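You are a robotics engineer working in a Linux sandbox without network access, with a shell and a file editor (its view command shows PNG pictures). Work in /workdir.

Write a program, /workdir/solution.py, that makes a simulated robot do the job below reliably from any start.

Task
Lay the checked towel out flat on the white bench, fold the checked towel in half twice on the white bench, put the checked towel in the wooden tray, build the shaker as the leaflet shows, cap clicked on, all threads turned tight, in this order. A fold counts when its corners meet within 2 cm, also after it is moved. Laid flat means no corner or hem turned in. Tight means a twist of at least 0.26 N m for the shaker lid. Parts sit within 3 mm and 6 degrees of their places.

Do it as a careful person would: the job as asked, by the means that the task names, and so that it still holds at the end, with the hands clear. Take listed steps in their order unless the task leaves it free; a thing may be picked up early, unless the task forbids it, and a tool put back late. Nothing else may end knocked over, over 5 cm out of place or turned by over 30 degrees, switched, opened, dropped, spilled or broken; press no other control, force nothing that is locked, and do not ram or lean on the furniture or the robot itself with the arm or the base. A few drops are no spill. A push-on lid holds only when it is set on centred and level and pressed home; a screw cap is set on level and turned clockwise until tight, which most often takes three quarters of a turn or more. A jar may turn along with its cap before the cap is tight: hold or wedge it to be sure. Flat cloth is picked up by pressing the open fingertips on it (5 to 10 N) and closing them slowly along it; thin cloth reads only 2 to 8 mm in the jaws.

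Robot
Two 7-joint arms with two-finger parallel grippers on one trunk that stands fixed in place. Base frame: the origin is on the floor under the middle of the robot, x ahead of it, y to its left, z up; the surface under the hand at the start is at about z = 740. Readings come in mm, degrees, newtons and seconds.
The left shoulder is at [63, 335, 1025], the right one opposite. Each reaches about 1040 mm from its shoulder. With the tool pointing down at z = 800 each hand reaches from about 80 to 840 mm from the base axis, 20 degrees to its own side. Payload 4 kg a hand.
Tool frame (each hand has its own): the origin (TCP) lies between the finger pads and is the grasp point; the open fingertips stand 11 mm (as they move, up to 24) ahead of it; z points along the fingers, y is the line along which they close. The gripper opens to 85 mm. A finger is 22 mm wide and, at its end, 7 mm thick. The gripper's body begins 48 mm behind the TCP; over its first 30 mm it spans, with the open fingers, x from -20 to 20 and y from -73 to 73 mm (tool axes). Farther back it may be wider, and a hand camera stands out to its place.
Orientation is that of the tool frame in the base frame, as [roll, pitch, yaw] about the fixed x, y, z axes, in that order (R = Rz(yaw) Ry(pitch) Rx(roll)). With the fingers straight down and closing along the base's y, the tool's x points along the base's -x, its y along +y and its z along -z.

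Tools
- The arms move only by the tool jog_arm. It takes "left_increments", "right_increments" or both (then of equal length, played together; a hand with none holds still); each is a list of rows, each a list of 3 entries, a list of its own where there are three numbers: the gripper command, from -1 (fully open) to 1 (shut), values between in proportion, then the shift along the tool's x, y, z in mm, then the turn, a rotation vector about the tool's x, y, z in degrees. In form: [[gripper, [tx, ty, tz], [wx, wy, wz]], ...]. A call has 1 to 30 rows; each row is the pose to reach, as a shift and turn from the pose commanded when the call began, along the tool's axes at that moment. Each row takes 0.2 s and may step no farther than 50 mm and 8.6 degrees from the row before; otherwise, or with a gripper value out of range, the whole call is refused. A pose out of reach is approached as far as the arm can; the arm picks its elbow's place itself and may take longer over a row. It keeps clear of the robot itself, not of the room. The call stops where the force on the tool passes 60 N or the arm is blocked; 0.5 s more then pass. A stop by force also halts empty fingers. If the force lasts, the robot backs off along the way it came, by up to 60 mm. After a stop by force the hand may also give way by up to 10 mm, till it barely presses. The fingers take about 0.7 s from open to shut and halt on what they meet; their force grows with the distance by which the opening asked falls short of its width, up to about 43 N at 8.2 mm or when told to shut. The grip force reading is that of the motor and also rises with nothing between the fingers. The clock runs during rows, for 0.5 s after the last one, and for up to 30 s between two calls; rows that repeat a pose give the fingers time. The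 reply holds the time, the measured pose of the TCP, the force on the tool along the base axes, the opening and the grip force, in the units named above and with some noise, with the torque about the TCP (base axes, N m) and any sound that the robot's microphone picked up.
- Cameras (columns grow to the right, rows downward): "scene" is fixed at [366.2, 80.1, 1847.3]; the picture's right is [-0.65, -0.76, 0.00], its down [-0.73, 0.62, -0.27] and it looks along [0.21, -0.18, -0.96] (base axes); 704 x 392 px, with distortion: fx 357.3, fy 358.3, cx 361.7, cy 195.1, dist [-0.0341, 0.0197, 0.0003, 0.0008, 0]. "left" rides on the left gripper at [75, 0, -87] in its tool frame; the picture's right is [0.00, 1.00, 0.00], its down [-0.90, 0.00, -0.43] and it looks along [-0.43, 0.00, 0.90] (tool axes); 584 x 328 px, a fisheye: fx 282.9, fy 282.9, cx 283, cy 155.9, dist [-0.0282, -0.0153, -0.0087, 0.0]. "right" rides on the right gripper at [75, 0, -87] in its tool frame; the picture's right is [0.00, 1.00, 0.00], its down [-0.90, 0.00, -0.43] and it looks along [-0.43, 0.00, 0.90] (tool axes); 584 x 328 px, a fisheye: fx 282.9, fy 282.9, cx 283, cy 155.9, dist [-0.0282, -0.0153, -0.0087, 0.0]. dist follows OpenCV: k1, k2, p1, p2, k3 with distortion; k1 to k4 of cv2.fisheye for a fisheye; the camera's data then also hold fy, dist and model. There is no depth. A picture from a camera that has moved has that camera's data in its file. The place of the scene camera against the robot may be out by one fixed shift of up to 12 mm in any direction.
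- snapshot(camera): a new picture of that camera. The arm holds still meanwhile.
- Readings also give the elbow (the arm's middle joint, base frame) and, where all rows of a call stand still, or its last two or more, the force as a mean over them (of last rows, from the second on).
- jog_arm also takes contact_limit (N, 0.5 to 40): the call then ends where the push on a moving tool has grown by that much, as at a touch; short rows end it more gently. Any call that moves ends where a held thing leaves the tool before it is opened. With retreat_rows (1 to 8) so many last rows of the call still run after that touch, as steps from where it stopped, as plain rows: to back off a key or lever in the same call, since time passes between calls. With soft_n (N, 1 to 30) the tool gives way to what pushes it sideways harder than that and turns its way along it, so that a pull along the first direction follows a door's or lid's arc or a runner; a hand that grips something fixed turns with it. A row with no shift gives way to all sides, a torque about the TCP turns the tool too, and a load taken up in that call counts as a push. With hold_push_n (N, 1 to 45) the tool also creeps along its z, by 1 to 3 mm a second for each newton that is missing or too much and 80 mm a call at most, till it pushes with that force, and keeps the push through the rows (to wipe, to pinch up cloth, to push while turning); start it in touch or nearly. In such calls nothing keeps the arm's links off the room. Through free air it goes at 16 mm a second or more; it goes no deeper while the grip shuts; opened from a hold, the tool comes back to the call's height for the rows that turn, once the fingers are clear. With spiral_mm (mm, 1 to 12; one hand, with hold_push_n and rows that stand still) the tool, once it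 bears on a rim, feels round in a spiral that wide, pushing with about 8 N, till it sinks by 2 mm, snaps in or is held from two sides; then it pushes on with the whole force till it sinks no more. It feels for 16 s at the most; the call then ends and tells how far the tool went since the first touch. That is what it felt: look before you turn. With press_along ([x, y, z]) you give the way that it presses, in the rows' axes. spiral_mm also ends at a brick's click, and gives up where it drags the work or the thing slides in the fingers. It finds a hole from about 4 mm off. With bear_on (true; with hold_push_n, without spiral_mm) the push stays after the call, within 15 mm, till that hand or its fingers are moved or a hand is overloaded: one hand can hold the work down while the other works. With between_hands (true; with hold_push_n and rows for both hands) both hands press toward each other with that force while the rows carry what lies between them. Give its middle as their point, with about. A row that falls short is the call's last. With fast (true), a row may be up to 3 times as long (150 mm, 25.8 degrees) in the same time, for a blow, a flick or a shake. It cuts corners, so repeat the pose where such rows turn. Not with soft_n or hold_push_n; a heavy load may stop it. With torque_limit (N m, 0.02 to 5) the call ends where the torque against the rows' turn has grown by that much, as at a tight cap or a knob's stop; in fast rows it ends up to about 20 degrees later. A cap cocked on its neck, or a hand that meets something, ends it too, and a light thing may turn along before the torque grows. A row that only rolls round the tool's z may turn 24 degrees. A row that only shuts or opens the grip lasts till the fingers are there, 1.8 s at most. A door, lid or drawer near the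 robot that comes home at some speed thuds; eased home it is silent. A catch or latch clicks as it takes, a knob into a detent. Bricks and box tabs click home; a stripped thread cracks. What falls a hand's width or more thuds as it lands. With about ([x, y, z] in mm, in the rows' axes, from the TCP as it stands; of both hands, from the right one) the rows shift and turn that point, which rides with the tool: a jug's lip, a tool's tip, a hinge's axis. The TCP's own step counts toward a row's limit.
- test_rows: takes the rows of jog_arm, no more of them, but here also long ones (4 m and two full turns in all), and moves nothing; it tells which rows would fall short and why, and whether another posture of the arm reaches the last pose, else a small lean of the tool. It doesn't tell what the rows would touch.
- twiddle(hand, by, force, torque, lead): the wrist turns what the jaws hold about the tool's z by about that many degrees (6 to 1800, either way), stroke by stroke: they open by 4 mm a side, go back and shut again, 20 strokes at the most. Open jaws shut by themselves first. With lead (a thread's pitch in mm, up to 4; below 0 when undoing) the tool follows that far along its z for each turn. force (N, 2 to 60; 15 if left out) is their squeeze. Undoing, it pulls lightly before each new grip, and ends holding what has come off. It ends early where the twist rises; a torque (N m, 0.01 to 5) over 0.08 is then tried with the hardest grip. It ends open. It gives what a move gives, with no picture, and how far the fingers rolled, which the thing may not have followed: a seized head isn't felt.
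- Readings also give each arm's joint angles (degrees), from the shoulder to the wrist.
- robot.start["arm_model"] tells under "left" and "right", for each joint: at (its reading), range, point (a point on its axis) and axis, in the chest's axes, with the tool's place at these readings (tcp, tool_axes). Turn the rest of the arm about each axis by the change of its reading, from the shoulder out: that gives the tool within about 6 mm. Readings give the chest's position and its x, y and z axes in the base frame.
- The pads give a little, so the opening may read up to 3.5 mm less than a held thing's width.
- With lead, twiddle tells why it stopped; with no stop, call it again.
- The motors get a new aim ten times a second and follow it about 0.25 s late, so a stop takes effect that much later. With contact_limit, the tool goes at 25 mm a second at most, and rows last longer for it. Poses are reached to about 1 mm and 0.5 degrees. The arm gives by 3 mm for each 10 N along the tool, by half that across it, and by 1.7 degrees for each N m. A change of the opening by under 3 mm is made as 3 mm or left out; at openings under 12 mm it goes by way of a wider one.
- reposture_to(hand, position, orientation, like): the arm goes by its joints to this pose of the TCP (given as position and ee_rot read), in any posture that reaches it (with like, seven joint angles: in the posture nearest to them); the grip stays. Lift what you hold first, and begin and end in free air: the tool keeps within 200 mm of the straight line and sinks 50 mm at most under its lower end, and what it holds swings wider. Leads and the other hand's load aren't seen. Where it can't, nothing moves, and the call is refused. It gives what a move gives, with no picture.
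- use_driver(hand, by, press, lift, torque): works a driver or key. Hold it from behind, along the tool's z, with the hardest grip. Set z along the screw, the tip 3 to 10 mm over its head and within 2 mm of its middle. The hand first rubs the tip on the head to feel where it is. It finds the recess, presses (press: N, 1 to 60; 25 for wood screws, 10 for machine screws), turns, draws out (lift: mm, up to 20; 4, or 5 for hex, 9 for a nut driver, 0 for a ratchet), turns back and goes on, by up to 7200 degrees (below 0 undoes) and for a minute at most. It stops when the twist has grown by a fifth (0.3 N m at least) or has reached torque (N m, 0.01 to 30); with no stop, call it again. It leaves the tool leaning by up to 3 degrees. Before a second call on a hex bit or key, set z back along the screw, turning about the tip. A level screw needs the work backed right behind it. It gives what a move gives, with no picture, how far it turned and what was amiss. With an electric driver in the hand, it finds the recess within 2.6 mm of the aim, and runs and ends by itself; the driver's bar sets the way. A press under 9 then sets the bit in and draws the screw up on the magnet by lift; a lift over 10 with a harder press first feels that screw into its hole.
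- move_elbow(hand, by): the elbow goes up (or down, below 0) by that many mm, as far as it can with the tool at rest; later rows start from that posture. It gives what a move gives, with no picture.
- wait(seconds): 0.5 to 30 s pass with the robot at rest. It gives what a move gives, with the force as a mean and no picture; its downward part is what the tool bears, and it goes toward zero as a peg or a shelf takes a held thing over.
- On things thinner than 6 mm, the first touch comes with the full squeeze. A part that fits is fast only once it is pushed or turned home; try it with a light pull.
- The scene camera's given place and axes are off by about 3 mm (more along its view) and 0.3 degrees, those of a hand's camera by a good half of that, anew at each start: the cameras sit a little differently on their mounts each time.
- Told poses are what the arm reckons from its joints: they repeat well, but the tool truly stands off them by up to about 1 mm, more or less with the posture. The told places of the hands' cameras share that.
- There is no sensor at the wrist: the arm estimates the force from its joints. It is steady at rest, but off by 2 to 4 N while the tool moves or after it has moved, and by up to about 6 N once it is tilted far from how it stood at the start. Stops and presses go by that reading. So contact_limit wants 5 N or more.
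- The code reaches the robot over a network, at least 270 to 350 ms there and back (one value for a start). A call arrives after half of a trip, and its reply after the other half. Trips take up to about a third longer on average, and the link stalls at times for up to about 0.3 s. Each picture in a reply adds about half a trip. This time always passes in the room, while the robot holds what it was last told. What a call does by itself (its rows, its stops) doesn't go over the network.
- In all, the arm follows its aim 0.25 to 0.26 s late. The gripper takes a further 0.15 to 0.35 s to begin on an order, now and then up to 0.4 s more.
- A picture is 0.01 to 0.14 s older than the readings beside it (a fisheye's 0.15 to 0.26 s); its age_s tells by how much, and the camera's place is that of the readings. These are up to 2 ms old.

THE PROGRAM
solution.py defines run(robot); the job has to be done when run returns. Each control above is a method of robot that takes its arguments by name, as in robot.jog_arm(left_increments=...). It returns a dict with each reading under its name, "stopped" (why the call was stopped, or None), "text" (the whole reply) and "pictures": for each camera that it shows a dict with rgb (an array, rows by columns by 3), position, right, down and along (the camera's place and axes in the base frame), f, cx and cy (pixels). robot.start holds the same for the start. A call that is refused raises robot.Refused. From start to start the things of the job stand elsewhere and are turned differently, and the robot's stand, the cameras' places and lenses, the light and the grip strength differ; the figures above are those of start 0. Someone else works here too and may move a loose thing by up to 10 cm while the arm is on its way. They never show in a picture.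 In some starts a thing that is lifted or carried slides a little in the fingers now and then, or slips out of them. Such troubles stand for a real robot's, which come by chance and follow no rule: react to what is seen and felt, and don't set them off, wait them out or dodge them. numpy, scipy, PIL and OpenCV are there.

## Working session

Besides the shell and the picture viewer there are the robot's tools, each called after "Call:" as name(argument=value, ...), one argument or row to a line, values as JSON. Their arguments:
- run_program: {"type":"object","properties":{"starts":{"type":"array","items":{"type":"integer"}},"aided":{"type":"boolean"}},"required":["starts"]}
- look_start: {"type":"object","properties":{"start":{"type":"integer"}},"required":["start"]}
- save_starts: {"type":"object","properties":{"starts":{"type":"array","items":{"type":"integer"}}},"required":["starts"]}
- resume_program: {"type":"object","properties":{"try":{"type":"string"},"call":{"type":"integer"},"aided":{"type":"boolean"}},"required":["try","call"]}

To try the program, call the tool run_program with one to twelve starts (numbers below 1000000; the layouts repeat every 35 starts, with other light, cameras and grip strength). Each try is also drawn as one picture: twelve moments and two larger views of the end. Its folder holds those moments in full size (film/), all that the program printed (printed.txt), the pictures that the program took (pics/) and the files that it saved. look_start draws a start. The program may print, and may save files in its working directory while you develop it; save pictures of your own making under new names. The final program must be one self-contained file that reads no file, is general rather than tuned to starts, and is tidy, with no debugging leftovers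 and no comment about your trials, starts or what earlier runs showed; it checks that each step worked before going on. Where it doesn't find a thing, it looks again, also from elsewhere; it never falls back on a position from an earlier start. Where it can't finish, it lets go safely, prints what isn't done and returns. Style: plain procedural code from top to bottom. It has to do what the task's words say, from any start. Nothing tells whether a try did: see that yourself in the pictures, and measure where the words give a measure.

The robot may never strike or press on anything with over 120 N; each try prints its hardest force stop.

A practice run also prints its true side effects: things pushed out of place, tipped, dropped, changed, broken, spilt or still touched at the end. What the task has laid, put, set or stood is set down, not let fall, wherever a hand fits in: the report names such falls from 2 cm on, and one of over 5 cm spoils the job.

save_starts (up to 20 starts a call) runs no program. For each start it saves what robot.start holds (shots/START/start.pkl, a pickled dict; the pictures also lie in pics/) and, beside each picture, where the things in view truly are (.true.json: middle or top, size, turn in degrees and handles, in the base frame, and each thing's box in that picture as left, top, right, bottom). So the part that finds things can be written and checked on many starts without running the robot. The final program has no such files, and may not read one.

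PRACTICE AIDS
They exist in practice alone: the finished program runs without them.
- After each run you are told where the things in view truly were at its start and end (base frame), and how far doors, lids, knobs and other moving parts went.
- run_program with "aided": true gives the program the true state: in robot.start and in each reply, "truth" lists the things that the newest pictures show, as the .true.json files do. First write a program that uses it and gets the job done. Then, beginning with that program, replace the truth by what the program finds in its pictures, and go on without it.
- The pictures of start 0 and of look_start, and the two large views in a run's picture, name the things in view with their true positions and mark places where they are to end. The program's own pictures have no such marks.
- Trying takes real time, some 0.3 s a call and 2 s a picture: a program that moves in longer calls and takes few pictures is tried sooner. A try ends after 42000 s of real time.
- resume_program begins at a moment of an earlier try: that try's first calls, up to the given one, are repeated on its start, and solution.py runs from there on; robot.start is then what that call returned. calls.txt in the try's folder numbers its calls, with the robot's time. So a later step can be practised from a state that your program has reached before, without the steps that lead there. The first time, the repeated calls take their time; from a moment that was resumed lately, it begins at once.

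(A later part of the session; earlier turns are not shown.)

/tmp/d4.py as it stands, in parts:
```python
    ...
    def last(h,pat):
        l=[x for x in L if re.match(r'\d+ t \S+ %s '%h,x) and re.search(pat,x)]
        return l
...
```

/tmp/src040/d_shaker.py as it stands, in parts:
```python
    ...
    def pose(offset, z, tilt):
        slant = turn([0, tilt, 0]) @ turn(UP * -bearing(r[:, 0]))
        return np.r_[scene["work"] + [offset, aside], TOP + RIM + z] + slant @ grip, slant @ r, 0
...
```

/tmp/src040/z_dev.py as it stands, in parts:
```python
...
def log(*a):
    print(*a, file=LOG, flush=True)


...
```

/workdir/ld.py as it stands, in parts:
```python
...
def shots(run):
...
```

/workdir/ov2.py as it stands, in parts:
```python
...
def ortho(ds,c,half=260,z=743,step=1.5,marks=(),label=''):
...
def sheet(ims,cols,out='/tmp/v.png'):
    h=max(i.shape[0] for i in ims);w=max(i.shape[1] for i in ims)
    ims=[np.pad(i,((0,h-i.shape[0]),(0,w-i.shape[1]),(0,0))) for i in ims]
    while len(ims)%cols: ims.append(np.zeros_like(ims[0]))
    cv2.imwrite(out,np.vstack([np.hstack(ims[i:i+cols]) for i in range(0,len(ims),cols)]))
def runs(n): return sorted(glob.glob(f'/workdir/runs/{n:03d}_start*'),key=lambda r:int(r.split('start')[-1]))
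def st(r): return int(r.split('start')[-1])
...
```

View /tmp/v.png

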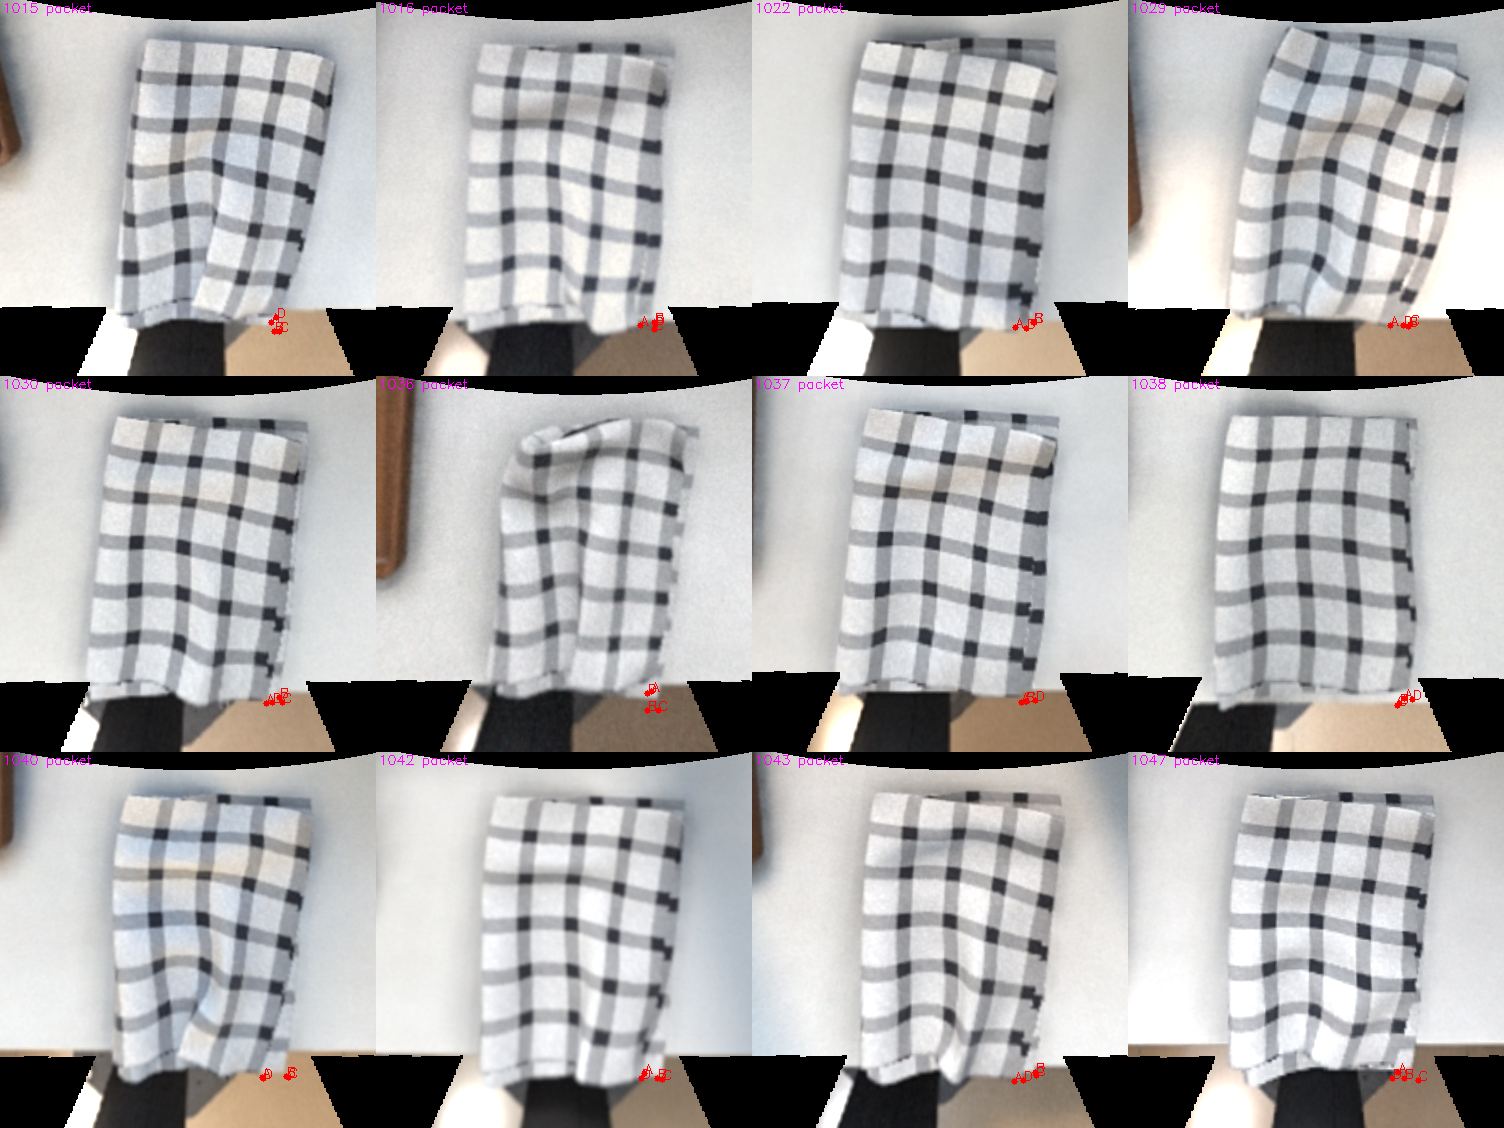

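```bash
cd /workdir; cat > /tmp/s2.py <<'EOF'
import sys,re,glob,ast,numpy as np
from scipy.spatial.transform import Rotation as R
rows=[]
for N in sys.argv[1:]:
  for d in sorted(glob.glob(f'/workdir/runs/{N}_*')):
    L=open(d+'/log.txt').read().split('\n')
    T={};pose=None;P={};est=None
    for l in L:
        m=re.match(r'\d+ t \S+ l (\[.*?\]) (\[.*?\])',l)
        if m: pose=(np.array(ast.literal_eval(m[1])),R.from_euler('xyz',ast.literal_eval(m[2]),degrees=True).as_matrix())
        m=re.match(r'\s+TW (.*?) (\d+) (\[\[.*\]\])',l)
        if m: T[m[1]]=np.array(ast.literal_eval(m[3]),float);P[m[1]]=pose
        m=re.match(r'\s+>> corners \[(.*?)\] \[(.*?)\]',l)
        if m: est=np.array(m[1].split(),float),np.array(m[2].split(),float)
    if 'f2 laid' not in T: continue
    p,r=P['f2 laid'];tip=p+24*r[:,2]
    c=T['f2 laid'];o=T['f2 open'];last=T['f2 pull']
    rel=[(r.T@(c[k]-tip)) for k in (0,3)]
    base=(c[1]+c[2])/2;baseo=(o[1]+o[2])/2
    print(d[-14:].replace('_start',' '),'est-base(lastpull)',(est[0]-(last[1]+last[2])[:2]/2).round(),'slide',(base-(last[1]+last[2])/2)[:2].round(),(baseo-base)[:2].round(),'tabA',rel[0].round(),'tabD',rel[1].round(),'land-tip A',(o[0]-tip)[:2].round(),o[0][2]-740,'D',(o[3]-tip)[:2].round(),'tilt',(est[1]-est[0])[1],'err',((o[0]+o[3])/2-baseo)[:2].round())
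EOF
python3 /tmp/s2.py 039 040 | sed 's/\. / /g; s/\.\]/]/g'
```

```text
/039 1018 est-base(lastpull) [0 1] slide [  2 -10] [-0 -0] tabA [ 10  -1 -45] tabD [  7  -0 -38] land-tip A [-10 -43] 6.0 D [ -8 -41] tilt -23.0 err [-4 12]
/039 1024 est-base(lastpull) [-2 -4] slide [0 1] [ 0 -0] tabA [  4   0 -38] tabD [  4   1 -39] land-tip A [ -8 -28] 14.0 D [ -8 -40] tilt -12.0 err [-4  4]
/039 1025 est-base(lastpull) [-1  0] slide [-4 14] [-2  4] tabA [ 15 -10 -46] tabD [ 13   0 -46] land-tip A [  1 -44] 10.0 D [  2 -48] tilt -23.0 err [ 14 -20]
/039 1026 est-base(lastpull) [-2  0] slide [-1  2] [0 0] tabA [ -0  -0 -40] tabD [ -1   1 -40] land-tip A [-11 -34] 12.0 D [-10 -43] tilt -14.0 err [-6  2]
/039 1028 est-base(lastpull) [-6  1] slide [-0  4] [-0  0] tabA [  2  -1 -36] tabD [  4  -0 -39] land-tip A [ -8 -29] 12.0 D [ -5 -42] tilt -14.0 err [-6  4]
/039 1031 est-base(lastpull) [4 9] slide [-2 -9] [0 0] tabA [ 13  -1 -44] tabD [  5  -0 -41] land-tip A [ -9 -53] 5.0 D [-14 -58] tilt -34.0 err [2 2]
/039 1033 est-base(lastpull) [-2  2] slide [-1  4] [-0  0] tabA [  1  -0 -35] tabD [ -1   0 -31] land-tip A [-10 -30] 13.0 D [-10 -36] tilt -31.0 err [-0  6]
/039 1035 est-base(lastpull) [ 2 -1] slide [ 1 -5] [ 0 -0] tabA [ 14  -1 -48] tabD [  8   0 -45] land-tip A [-10 -45] 5.0 D [ -8 -44] tilt -28.0 err [1 2]
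/039 1044 est-base(lastpull) [-0 -6] slide [ 0 -4] [0 0] tabA [  4  -1 -41] tabD [  3  -0 -40] land-tip A [ -7 -41] 5.0 D [ -0 -58] tilt -12.0 err [  2 -10]
/039 1045 est-base(lastpull) [-4  4] slide [ 1 -3] [-1  2] tabA [  2  -0 -39] tabD [  0   0 -38] land-tip A [ -8 -45] 20.0 D [ -9 -46] tilt -23.0 err [-4  1]
ns/039 17 est-base(lastpull) [-2 -4] slide [ 0 -1] [-1  1] tabA [  9  -0 -42] tabD [  6   1 -39] land-tip A [ -2 -38] 6.0 D [ -5 -42] tilt -12.0 err [-2 -0]
/040 1015 est-base(lastpull) [2 0] slide [ 1 -2] [-1  2] tabA [ 10   0 -40] tabD [ 12   1 -43] land-tip A [-10 -35] 4.0 D [ -6 -39] tilt -57.0 err [9 3]
/040 1016 est-base(lastpull) [-2  4] slide [0 0] [ 1 -4] tabA [  2  -0 -36] tabD [  2   1 -38] land-tip A [ -6 -37] 17.0 D [ -5 -49] tilt -25.0 err [1 5]
/040 1022 est-base(lastpull) [-4  4] slide [-0  0] [0 0] tabA [ -2  -0 -37] tabD [  0   0 -36] land-tip A [-10 -32] 13.0 D [-11 -41] tilt -28.0 err [-4 10]
/040 1029 est-base(lastpull) [-2  4] slide [-0  2] [0 0] tabA [  1  -0 -37] tabD [  1   1 -31] land-tip A [-11 -28] 7.0 D [-11 -38] tilt -45.0 err [ 0 10]
/040 1030 est-base(lastpull) [-3 -0] slide [0 0] [0 0] tabA [  1  -0 -36] tabD [  2   1 -34] land-tip A [ -8 -31] 5.0 D [ -7 -36] tilt -26.0 err [-2  9]
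/040 1036 est-base(lastpull) [ 5 -2] slide [ 1 -4] [-1  1] tabA [ 17  -5 -49] tabD [ 11   1 -44] land-tip A [ -0 -40] 4.0 D [ -1 -37] tilt -41.0 err [14  3]
/040 1037 est-base(lastpull) [-2  1] slide [-4  9] [ 0 -0] tabA [  0  -1 -40] tabD [  1   1 -40] land-tip A [-11 -31] 6.0 D [ -9 -42] tilt -22.0 err [ 0 -2]
/040 1038 est-base(lastpull) [-1  2] slide [-1  1] [0 0] tabA [ 15 -13 -46] tabD [ 17  -3 -52] land-tip A [ -2 -48] 6.0 D [ -3 -56] tilt -19.0 err [ 4 -8]
/040 1040 est-base(lastpull) [2 6] slide [ 1 -4] [ 0 -0] tabA [  6   0 -41] tabD [  2   1 -40] land-tip A [-10 -32] 6.0 D [-12 -33] tilt -38.0 err [-1 20]
/040 1042 est-base(lastpull) [-2 12] slide [-1 -3] [-2  4] tabA [  0  -1 -37] tabD [ -2   1 -37] land-tip A [ -8 -40] 16.0 D [-12 -38] tilt -39.0 err [ 2 14]
/040 1043 est-base(lastpull) [-6  2] slide [0 0] [-0  1] tabA [ -0  -0 -36] tabD [  1   2 -37] land-tip A [ -9 -26] 5.0 D [ -8 -33] tilt -27.0 err [-6 14]
/040 1047 est-base(lastpull) [2 2] slide [-0 -8] [0 0] tabA [  7  -0 -43] tabD [ -0   1 -38] land-tip A [ -7 -42] 6.0 D [-12 -37] tilt -36.0 err [ 3 13]
```

```bash
cd /workdir; cat /tmp/g1.py; python3 /tmp/g1.py 040 "1029:t pushed:0,1029:under:1,1029:t pinched:0,1029:t laid:0,1029:end:0,1047:t pushed:0,1047:under:1,1047:t pinched:0,1047:t laid:0,1047:end:0,1015:t pushed:0,1015:under:1" 3
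```

```text
import sys;sys.path.insert(0,'/workdir')
from ov2 import *
n=int(sys.argv[1]);ims=[]
for spec in sys.argv[2].split(','):
    s,tag,k=spec.split(':')
    r=[r for r in runs(n) if st(r)==int(s)][0]
    d=[d for d in shots(r) if d['tag']==tag][int(k)]
    im=cv2.imread(d['f']);cv2.putText(im,spec,(2,14),0,.5,(255,0,255),1);ims.append(im)
sheet(ims,int(sys.argv[3]))
```

View /tmp/v.png

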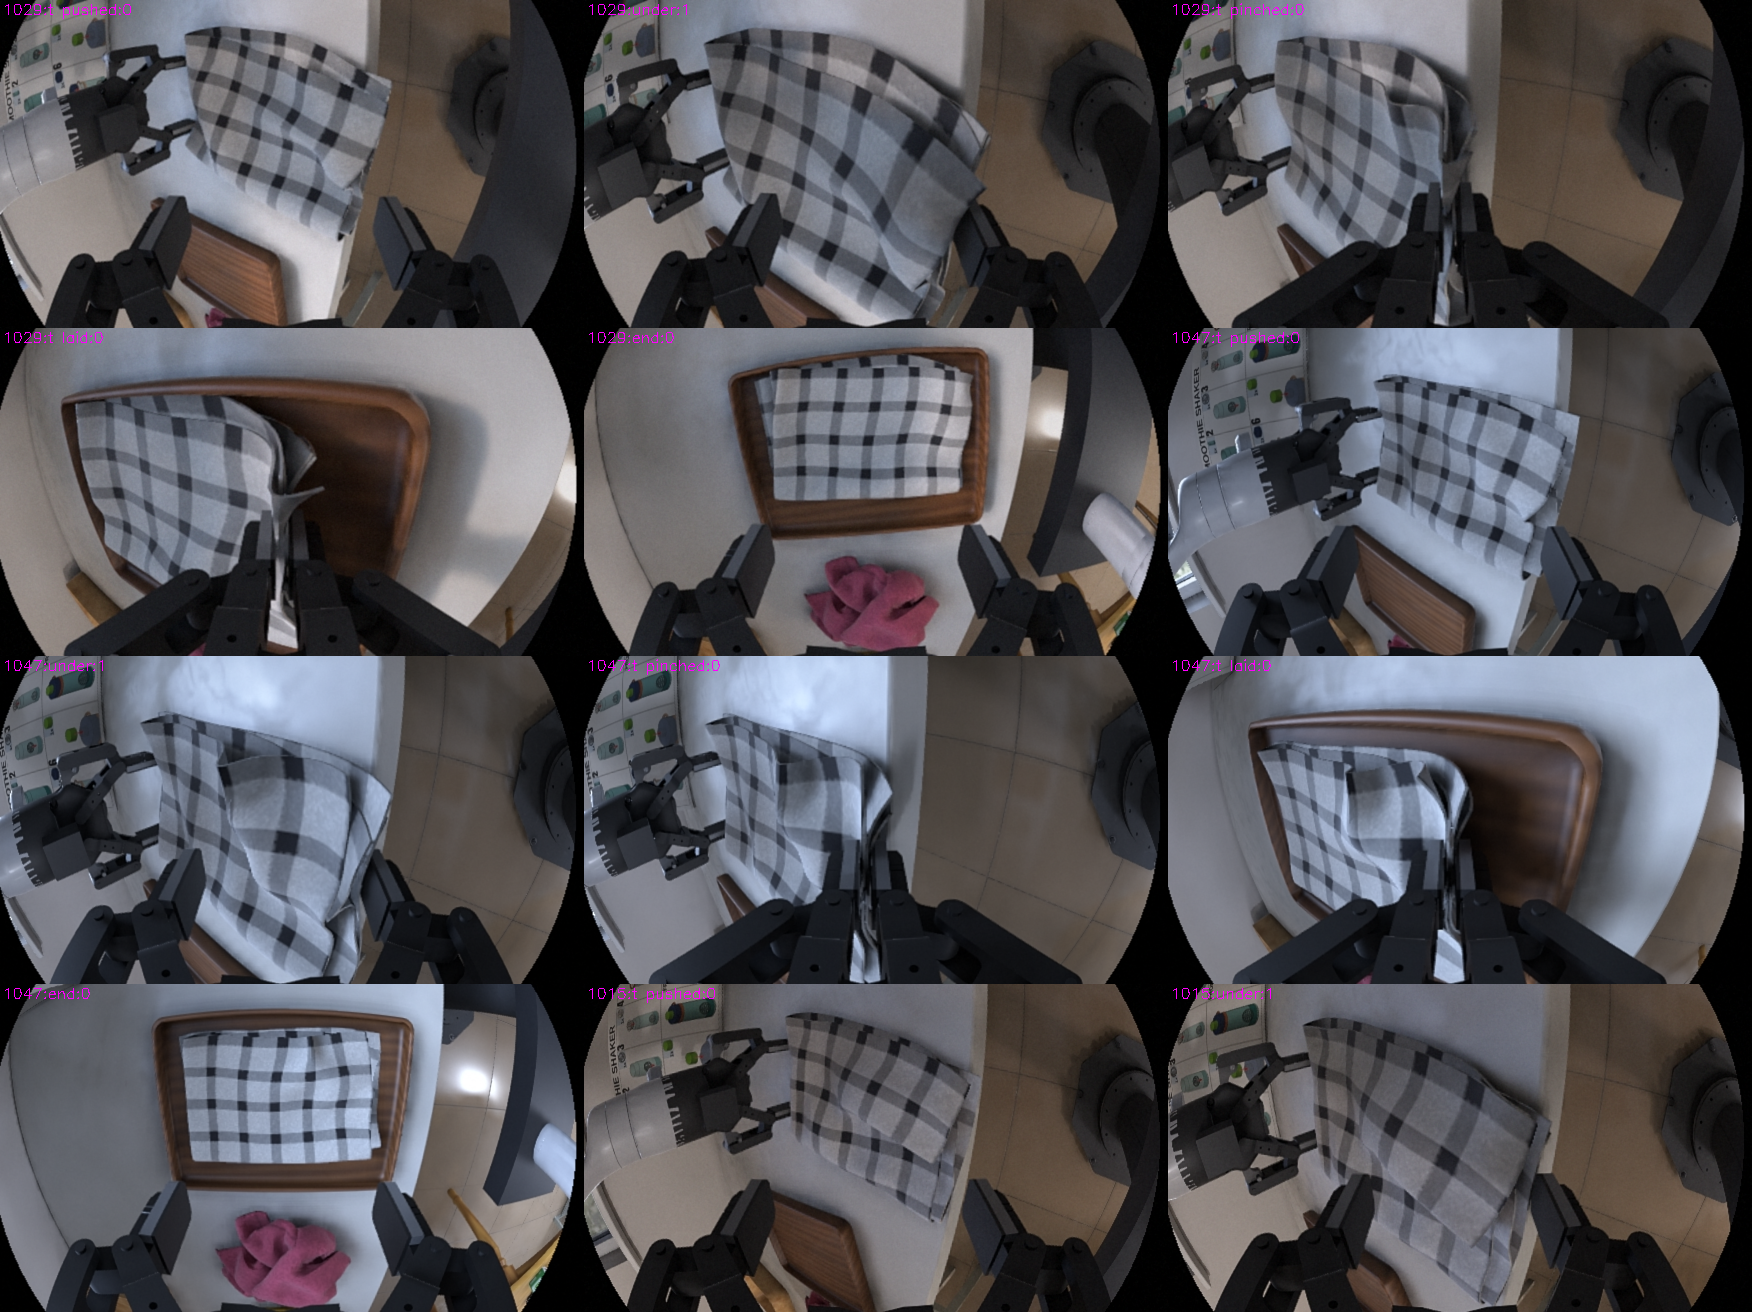

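```bash
cd /workdir; python3 /tmp/g1.py 040 "1040:f2 pull:2,1040:f2 laid:0,1040:f2 open:0,1043:f2 pull:2,1043:f2 laid:0,1043:f2 open:0,1038:f2 pull:2,1038:f2 laid:0,1038:f2 open:0,1029:f2 pull:3,1029:f2 far off:0,1038:f2 far off:0" 3
```

```text
(no output)
```

View /tmp/v.png

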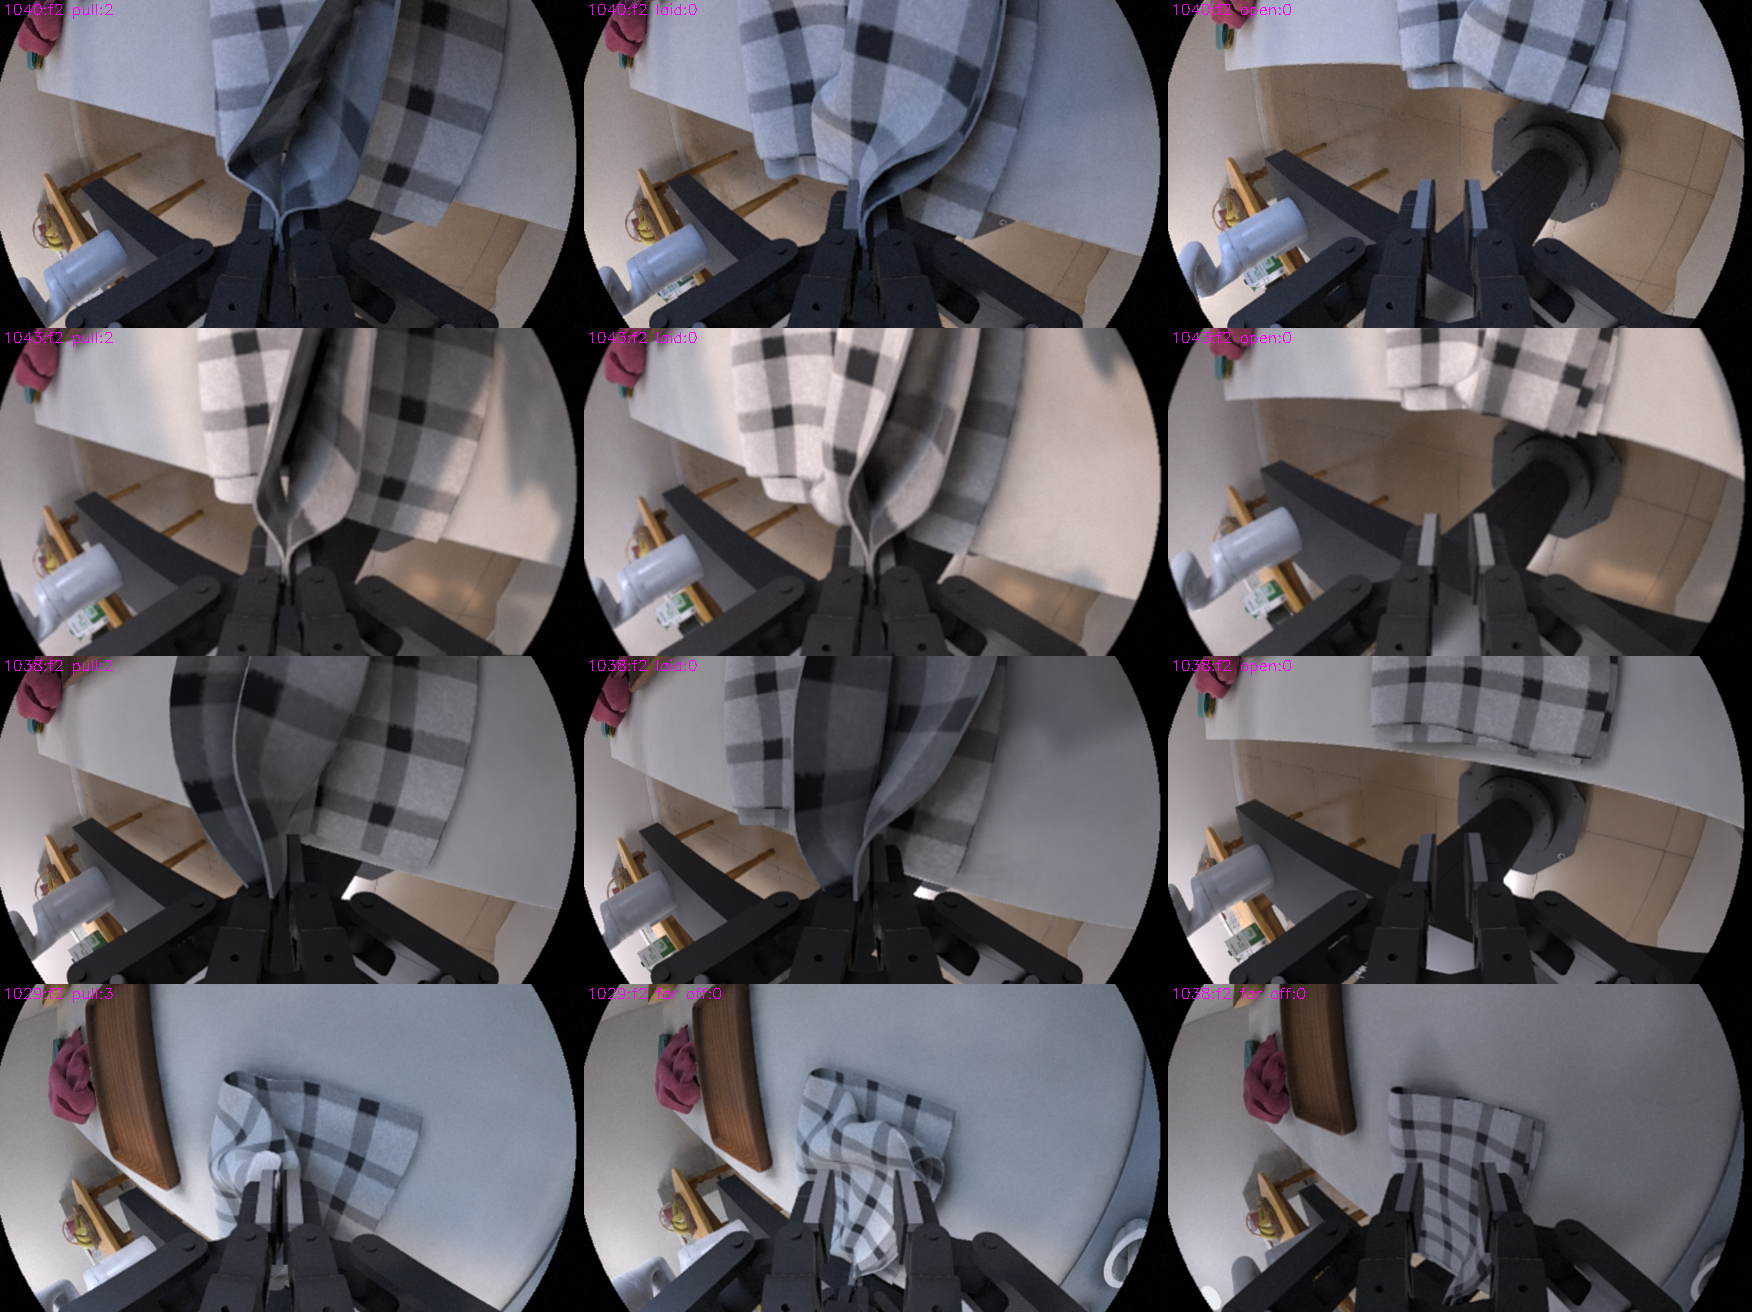

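```bash
cd /workdir; cat > /tmp/s3.py <<'EOF'
import sys,re,glob,ast,numpy as np
from scipy.spatial.transform import Rotation as R
for N in sys.argv[1:]:
  for d in sorted(glob.glob(f'/workdir/runs/{N}_*')):
    L=open(d+'/log.txt').read().split('\n')
    T={};pose={};P={};est=None;e0=None
    for l in L:
        m=re.match(r'\d+ t \S+ ([lr]) (\[.*?\]) (\[.*?\]) F (\[.*?\])',l)
        if m:
            r=R.from_euler('xyz',ast.literal_eval(m[3]),degrees=True).as_matrix();pose[m[1]]=(np.array(ast.literal_eval(m[2]))+24*r[:,2],r,ast.literal_eval(m[4]))
        m=re.match(r'\s+TW (.*?) (\d+) (\[\[.*\]\])',l)
        if m: T[m[1]]=np.array(ast.literal_eval(m[3]),float);P[m[1]]=dict(pose)
        m=re.match(r'\s+>> corners \[(.*?)\] \[(.*?)\]',l)
        if m: est=np.array(m[1].split(),float),np.array(m[2].split(),float);e0=e0 or est
    if 'f2 laid' not in T: continue
    e=float(re.search(r'\] (\S+) ',[l for l in L if '>> scene' in l][0])[1])
    s=P['scooped'];p=P['f2 laid'];pit=lambda r:round(np.degrees(np.arcsin(-r[0,2])))
    print(d[-14:].replace('_start',' '),round(e),'f1 B',(T['f1'][1]-[e,0,740]).round(),'A',(T['f1'][0]-[e,0,740]).round(),'span',round(np.linalg.norm(s['l'][0]-s['r'][0])),'scoop x',round(s['r'][0][0]-e),'Lx',round(s['l'][0][0]-e),'pitchL',pit(P['c shut']['l'][1]),pit(p['l'][1]),'R',pit(p['r'][1]),'tipR-far',(p['r'][0][:2]-est[1]).round(),'near0',(e0[0]-[e,T['f1'][1][1]]).round(),'tilt',(e0[1]-e0[0])[1],'Fx',p['l'][2][0],p['r'][2][0])
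EOF
python3 /tmp/s3.py 039 040 | sed 's/\. / /g; s/\.\]/]/g; s/  */ /g'
```

```text
/039 1018 379 f1 B [ -14 -252 -2] A [-19 62 -11] span 198 scoop x 189 Lx 3 pitchL 12 0 R 0 tipR-far [-15 33] near0 [-10 139] tilt -42.0 Fx -0.4 -0.4
/039 1024 281 f1 B [ -15 -341 1] A [-20 -25 -10] span 196 scoop x 188 Lx 3 pitchL 12 -2 R 0 tipR-far [-27 34] near0 [ 18 112] tilt -14.0 Fx 0.2 0.1
/039 1025 281 f1 B [ -13 -244 1] A [-18 68 -12] span 200 scoop x 191 Lx 2 pitchL 13 0 R 0 tipR-far [-18 34] near0 [ 5 137] tilt -37.0 Fx -2.3 -1.1
/039 1026 283 f1 B [ -13 -353 0] A [-24 -40 -5] span 194 scoop x 187 Lx 3 pitchL 12 -2 R 0 tipR-far [-25 34] near0 [ 14 126] tilt -18.0 Fx 0.5 -0.3
/039 1028 281 f1 B [ -14 -245 1] A [-21 69 -12] span 198 scoop x 190 Lx 2 pitchL 13 0 R 0 tipR-far [-29 34] near0 [ 18 114] tilt -18.0 Fx -0.7 0.3
/039 1031 330 f1 B [ -12 -292 1] A [-18 20 -9] span 199 scoop x 189 Lx 3 pitchL 13 0 R 0 tipR-far [-17 33] near0 [-14 133] tilt -45.0 Fx -2.8 1.7
/039 1033 379 f1 B [ -15 -199 1] A [-18 114 -11] span 196 scoop x 188 Lx 3 pitchL 13 0 R 0 tipR-far [-21 34] near0 [ 14 132] tilt -28.0 Fx -1.1 -2.5
/039 1035 232 f1 B [ -12 -293 1] A [-18 20 -10] span 201 scoop x 193 Lx 2 pitchL 12 0 R 0 tipR-far [-15 34] near0 [-18 133] tilt -52.0 Fx -1.9 -2.1
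/039 1044 381 f1 B [ -15 -189 1] A [-21 125 -7] span 198 scoop x 188 Lx 2 pitchL 13 0 R 0 tipR-far [-23 35] near0 [ -4 120] tilt -32.0 Fx 4.2 -2.6
/039 1045 230 f1 B [ -15 -247 0] A [-19 64 -12] span 193 scoop x 187 Lx 5 pitchL 14 0 R 0 tipR-far [-26 34] near0 [ 21 126] tilt -21.0 Fx 1.5 -2.2
ns/039 17 229 f1 B [ -14 -345 0] A [-21 -29 -8] span 206 scoop x 198 Lx 3 pitchL 12 0 R 0 tipR-far [-18 33] near0 [ -7 126] tilt -35.0 Fx -2.3 -0.4
/040 1015 330 f1 B [ -15 -249 1] A [-23 64 -10] span 199 scoop x 191 Lx 3 pitchL 13 0 R 0 tipR-far [-12 32] near0 [ -7 145] tilt -58.0 Fx 2.9 -0.1
/040 1016 380 f1 B [ -13 -244 1] A [-19 71 -9] span 199 scoop x 191 Lx 2 pitchL 12 0 R 0 tipR-far [-13 33] near0 [ 4 129] tilt -46.0 Fx 0.8 -0.6
/040 1022 330 f1 B [ -16 -248 0] A [-24 68 -5] span 194 scoop x 186 Lx 2 pitchL 12 0 R 0 tipR-far [-21 33] near0 [ 0 130] tilt -46.0 Fx 2.4 2.8
/040 1029 279 f1 B [ -16 -244 0] A [-18 70 -14] span 197 scoop x 188 Lx 2 pitchL 12 0 R 0 tipR-far [-15 33] near0 [ 0 140] tilt -60.0 Fx -0.6 -1.3
/040 1030 382 f1 B [ -16 -292 1] A [-22 20 -3] span 195 scoop x 187 Lx 3 pitchL 12 -1 R 0 tipR-far [-16 33] near0 [ -4 126] tilt -50.0 Fx -2.0 2.1
/040 1036 332 f1 B [ -14 -299 1] A [-22 16 -1] span 200 scoop x 193 Lx 3 pitchL 12 0 R 0 tipR-far [-9 33] near0 [ -6 156] tilt -62.0 Fx 3.5 -3.4
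/040 1037 330 f1 B [ -13 -269 -2] A [-23 46 -6] span 196 scoop x 188 Lx 3 pitchL 12 0 R 0 tipR-far [-18 34] near0 [ 4 128] tilt -41.0 Fx -1.1 -0.7
/040 1038 332 f1 B [ -14 -339 -1] A [-23 -25 -4] span 205 scoop x 197 Lx 3 pitchL 12 -3 R 0 tipR-far [-11 33] near0 [ 9 128] tilt -33.0 Fx -1.1 -2.0
/040 1040 380 f1 B [ -12 -297 -1] A [-24 18 -7] span 196 scoop x 186 Lx 2 pitchL 13 0 R 0 tipR-far [-11 33] near0 [-13 142] tilt -63.0 Fx 0.7 -2.1
/040 1042 382 f1 B [ -13 -194 1] A [-20 118 -10] span 191 scoop x 184 Lx 2 pitchL 12 0 R 0 tipR-far [-18 35] near0 [-13 133] tilt -59.0 Fx 1.9 0.8
/040 1043 328 f1 B [ -14 -298 -3] A [-20 14 -10] span 196 scoop x 189 Lx 2 pitchL 13 0 R 0 tipR-far [-18 33] near0 [ -2 134] tilt -50.0 Fx 1.9 -0.7
/040 1047 382 f1 B [ -14 -187 1] A [-19 126 -9] span 200 scoop x 191 Lx 2 pitchL 12 0 R 0 tipR-far [-11 33] near0 [-17 134] tilt -60.0 Fx 1.9 1.3
```

```bash
cd /workdir; cat > /tmp/s4.py <<'EOF'
import sys,re,glob,ast,numpy as np
from scipy.spatial.transform import Rotation as R
for N in sys.argv[1:]:
  for d in sorted(glob.glob(f'/workdir/runs/{N}_*')):
    L=open(d+'/log.txt').read().split('\n')
    T={};pose={};P={}
    for l in L:
        m=re.match(r'\d+ t \S+ ([lr]) (\[.*?\]) (\[.*?\]) F (\[.*?\])',l)
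        if m:
            r=R.from_euler('xyz',ast.literal_eval(m[3]),degrees=True).as_matrix();pose[m[1]]=(np.array(ast.literal_eval(m[2]))+24*r[:,2],r,ast.literal_eval(m[4]))
        m=re.match(r'\s+TW (.*?) (\d+) (\[\[.*\]\])',l)
        if m and (m[1] not in T or m[1]=='f1'): T[m[1]]=np.array(ast.literal_eval(m[3]),float);P[m[1]]=dict(pose)
    if 'f2 laid' not in T: continue
    out=d[-4:]
    e=float(re.search(r'\] (\S+) ',[l for l in L if '>> scene' in l][0])[1])
    t=P['c shut']['l'][0]
    out+=f" f1 A {(T['f1'][0]-t).round()} D {(T['f1'][3]-t).round()}"
    for tag in ('c shut','scooped','f2 top','f2 laid'):
        t,r,_=P[tag]['l']
        out+=f" |{tag[-4:]} {(r.T@(T[tag][0]-t))[[0,2]].round()}{(r.T@(T[tag][3]-t))[[0,2]].round()}"
    print(out)
EOF
python3 /tmp/s4.py 039 040 | sed 's/\. / /g; s/\.\]/]/g; s/  */ /g; s/\[ /[/g'
```

```text
1018 f1 A [-3 45 -19] D [-4 33 -15] |shut [10 -45][7 -41] |oped [10 -45][6 -40] | top [10 -45][6 -40] |laid [10 -45][7 -38]
1024 f1 A [-3 41 -19] D [-3 33 -15] |shut [4 -38][2 -40] |oped [4 -37][4 -39] | top [3 -37][3 -39] |laid [4 -38][4 -39]
1025 f1 A [-1 43 -21] D [-3 31 -15] |shut [18 -47][10 -47] |oped [20 -43][17 -45] | top [17 -46][15 -46] |laid [15 -46][13 -46]
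1026 f1 A [-8 40 -11] D [-6 34 -8] |shut [0 -38][0 -40] |oped [0 -38][0 -40] | top [1 -39][-0 -40] |laid [-0 -40][-1 -40]
1028 f1 A [-4 37 -19] D [-3 28 -14] |shut [2 -35][3 -40] |oped [3 -35][5 -39] | top [2 -35][4 -38] |laid [2 -36][4 -39]
1031 f1 A [-1 44 -19] D [-3 34 -16] |shut [13 -43][3 -43] |oped [12 -43][4 -42] | top [12 -43][4 -42] |laid [13 -44][5 -41]
1033 f1 A [-2 36 -23] D [-5 26 -17] |shut [1 -34][-1 -32] |oped [1 -33][-1 -30] | top [1 -34][-1 -31] |laid [1 -35][-1 -31]
1035 f1 A [-2 45 -17] D [-3 34 -12] |shut [12 -48][6 -47] |oped [13 -47][8 -45] | top [13 -47][9 -46] |laid [14 -48][8 -45]
1044 f1 A [-5 44 -18] D [-5 35 -15] |shut [1 -42][1 -41] |oped [4 -42][3 -41] | top [3 -42][2 -40] |laid [4 -41][3 -40]
1045 f1 A [-2 40 -22] D [-4 32 -15] |shut [3 -39][0 -40] |oped [2 -39][-0 -39] | top [2 -39][1 -40] |laid [2 -39][0 -38]
rt17 f1 A [-5 44 -20] D [-2 36 -16] |shut [9 -41][6 -40] |oped [9 -40][6 -40] | top [9 -42][6 -40] |laid [9 -42][6 -39]
1015 f1 A [-6 43 -18] D [-3 34 -14] |shut [8 -42][6 -44] |oped [10 -40][12 -43] | top [10 -41][12 -44] |laid [10 -40][12 -43]
1016 f1 A [-3 38 -16] D [-5 30 -10] |shut [3 -35][2 -39] |oped [3 -36][3 -39] | top [2 -35][2 -38] |laid [2 -36][2 -38]
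1022 f1 A [-8 36 -15] D [-5 29 -12] |shut [-1 -36][1 -38] |oped [-1 -36][0 -37] | top [-1 -36][1 -37] |laid [-2 -37][0 -36]
1029 f1 A [-2 38 -25] D [-3 27 -21] |shut [1 -35][1 -32] |oped [1 -35][2 -32] | top [2 -36][2 -33] |laid [1 -37][1 -31]
1030 f1 A [-6 33 -12] D [-4 26 -10] |shut [1 -34][2 -35] |oped [-0 -34][1 -35] | top [0 -35][2 -35] |laid [1 -36][2 -34]
1036 f1 A [-5 47 -8] D [-4 36 -5] |shut [18 -48][5 -45] |oped [18 -47][10 -45] | top [16 -49][10 -45] |laid [17 -49][11 -44]
1037 f1 A [-7 40 -15] D [-5 35 -12] |shut [0 -39][1 -41] |oped [-1 -38][1 -40] | top [0 -39][1 -40] |laid [0 -40][1 -40]
1038 f1 A [-7 45 -13] D [-5 37 -11] |shut [14 -46][13 -54] |oped [20 -47][17 -53] | top [17 -47][19 -51] |laid [15 -46][17 -52]
1040 f1 A [-7 40 -17] D [-5 34 -14] |shut [6 -40][1 -41] |oped [6 -40][1 -40] | top [6 -41][1 -40] |laid [6 -41][2 -40]
1042 f1 A [-3 40 -16] D [-6 32 -10] |shut [0 -36][-3 -38] |oped [0 -36][-2 -38] | top [-0 -36][-2 -38] |laid [0 -37][-2 -37]
1043 f1 A [-4 32 -16] D [-2 26 -13] |shut [1 -36][1 -38] |oped [0 -36][1 -38] | top [-0 -37][1 -38] |laid [-0 -36][1 -37]
1047 f1 A [-3 45 -18] D [-6 34 -13] |shut [7 -42][0 -39] |oped [7 -43][0 -39] | top [6 -42][-1 -38] |laid [7 -43][-0 -38]
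```

```bash
cd /workdir; cat ov2.py | head -70; cat ld.py
```

```text
from ld import *
def ortho(ds,c,half=260,z=743,step=1.5,marks=(),label=''):
    pts=m.grid(c,half,z,step);ims=[];ws=[]
    for d in ds:
        p=pic(d);im=m.sample(p,pts);dist=np.linalg.norm(pts[...,:2]-p['position'][:2],axis=-1)
        ims.append(np.nan_to_num(im));ws.append(np.isfinite(im).all(-1)/(1+(dist/100)**8))
    ws=np.array(ws)+1e-12;im=(np.array(ims)*ws[...,None]).sum(0)/ws.sum(0)[...,None]
    im=np.ascontiguousarray(np.uint8(np.clip(im*220,0,255))[::-1,::-1,::-1]);n=im.shape[0]
    px=lambda q:(int(round(n-1-(q[1]-c[1]+half)/step)),int(round(n-1-(q[0]-c[0]+half)/step)))
    d=ds[-1]
    if 'T' in d:
        for q,t in zip(d['T'],'ABCD'): cv2.circle(im,px(q),3,(0,0,255),-1);cv2.putText(im,t,px(q),0,0.45,(0,0,255),1)
    for q,col in marks: cv2.drawMarker(im,px(q),col,cv2.MARKER_CROSS,8,1)
    cv2.putText(im,label,(2,12),0,0.45,(255,0,255),1)
    return im
def sheet(ims,cols,out='/tmp/v.png'):
    h=max(i.shape[0] for i in ims);w=max(i.shape[1] for i in ims)
    ims=[np.pad(i,((0,h-i.shape[0]),(0,w-i.shape[1]),(0,0))) for i in ims]
    while len(ims)%cols: ims.append(np.zeros_like(ims[0]))
    cv2.imwrite(out,np.vstack([np.hstack(ims[i:i+cols]) for i in range(0,len(ims),cols)]))
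def runs(n): return sorted(glob.glob(f'/workdir/runs/{n:03d}_start*'),key=lambda r:int(r.split('start')[-1]))
def st(r): return int(r.split('start')[-1])
def bench(r): return np.array(truth(st(r)%35)['white bench']['top'][:2])
def pairs(r,tags):
    S=shots(r);return [(a,b) for a,b in zip(S,S[1:]) if a['tag']==b['tag'] and a['tag'] in tags and a['cam']=='left' and b['cam']=='right' and b['n']==a['n']+1]
def oldpair(r,tag):
    import ds
    I=ds.items(r);k=[i for i,d in enumerate(I) if d['tag']==tag]
    return (I[k[0]-1],I[k[0]]) if k else None
import sys,os,importlib.util,glob,re,json,warnings,numpy as np,cv2
sys.path.insert(0,'/workdir');warnings.simplefilter('ignore')
from lib0 import loadpic,truth
from mont import mont
m=type(sys)('m')
exec(''.join(open('/workdir/src/'+f).read() for f in('a_motion.py','b_eyes.py','c_towel.py','d_shaker.py')),m.__dict__)
m.log=lambda *a:None;m.mark=lambda t:None
def shots(run):
    fs=sorted(glob.glob(run+'/pics/*.png'))[3:];out=[]
    for l in open(run+'/log.txt'):
        k=re.match(r'(\d+) snap (\w+) (\S+) (.*)',l)
        if k:
            if len(out)>=len(fs): break
            out.append(dict(f=fs[len(out)],n=int(k[1]),cam=k[2],gap=float(k[3]),tag=k[4].strip(),at={},run=run))
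        k=re.match(r'\s+TW .* (\[\[.*\]\]) (\S+) (\S+)',l)
        if k: out[-1].update(T=np.array(json.loads(k[1])),open=float(k[2]),top=float(k[3]))
        k=re.match(r'\s+AT (\w+) (\[.*?\]) (\S+) (\S+) (\[.*?\])',l)
        if k: out[-1]['at'][k[1]]=(np.array(json.loads(k[2])),float(k[3]),float(k[4]),json.loads(k[5]))
        k=re.match(r'\s+TR (\[.*?\]) (\S+)',l)
        if k: out[-1]['tray']=(np.array(json.loads(k[1])),float(k[2]))
    return out
def pic(d): return m.prepared(loadpic(d['f']),d['gap'])
def tagged(run,tag): return [d for d in shots(run) if d['tag']==tag]
```

```bash
cd /workdir; cat > /tmp/k1.py <<'EOF'
import sys;sys.path.insert(0,'/workdir')
from ov2 import *
n=int(sys.argv[1]);ims=[]
for r in runs(n):
    S=shots(r)
    d=[d for d in S if d['tag']=='f2 laid'][0]
    ims.append(ortho([d],d['T'][1][:2]+[30,10],60,743,0.5,label=f"{st(r)} laid"))
for r in runs(n):
    S=shots(r)
    d=[d for d in S if d['tag']=='f1' and d['cam']=='left'][-1]
    ims.append(ortho([d],d['T'][0][:2]+[40,-15],60,743,0.5,label=f"{st(r)} f1"))
sheet(ims,6)
EOF
python3 /tmp/k1.py 40
```

```text
(no output)
```

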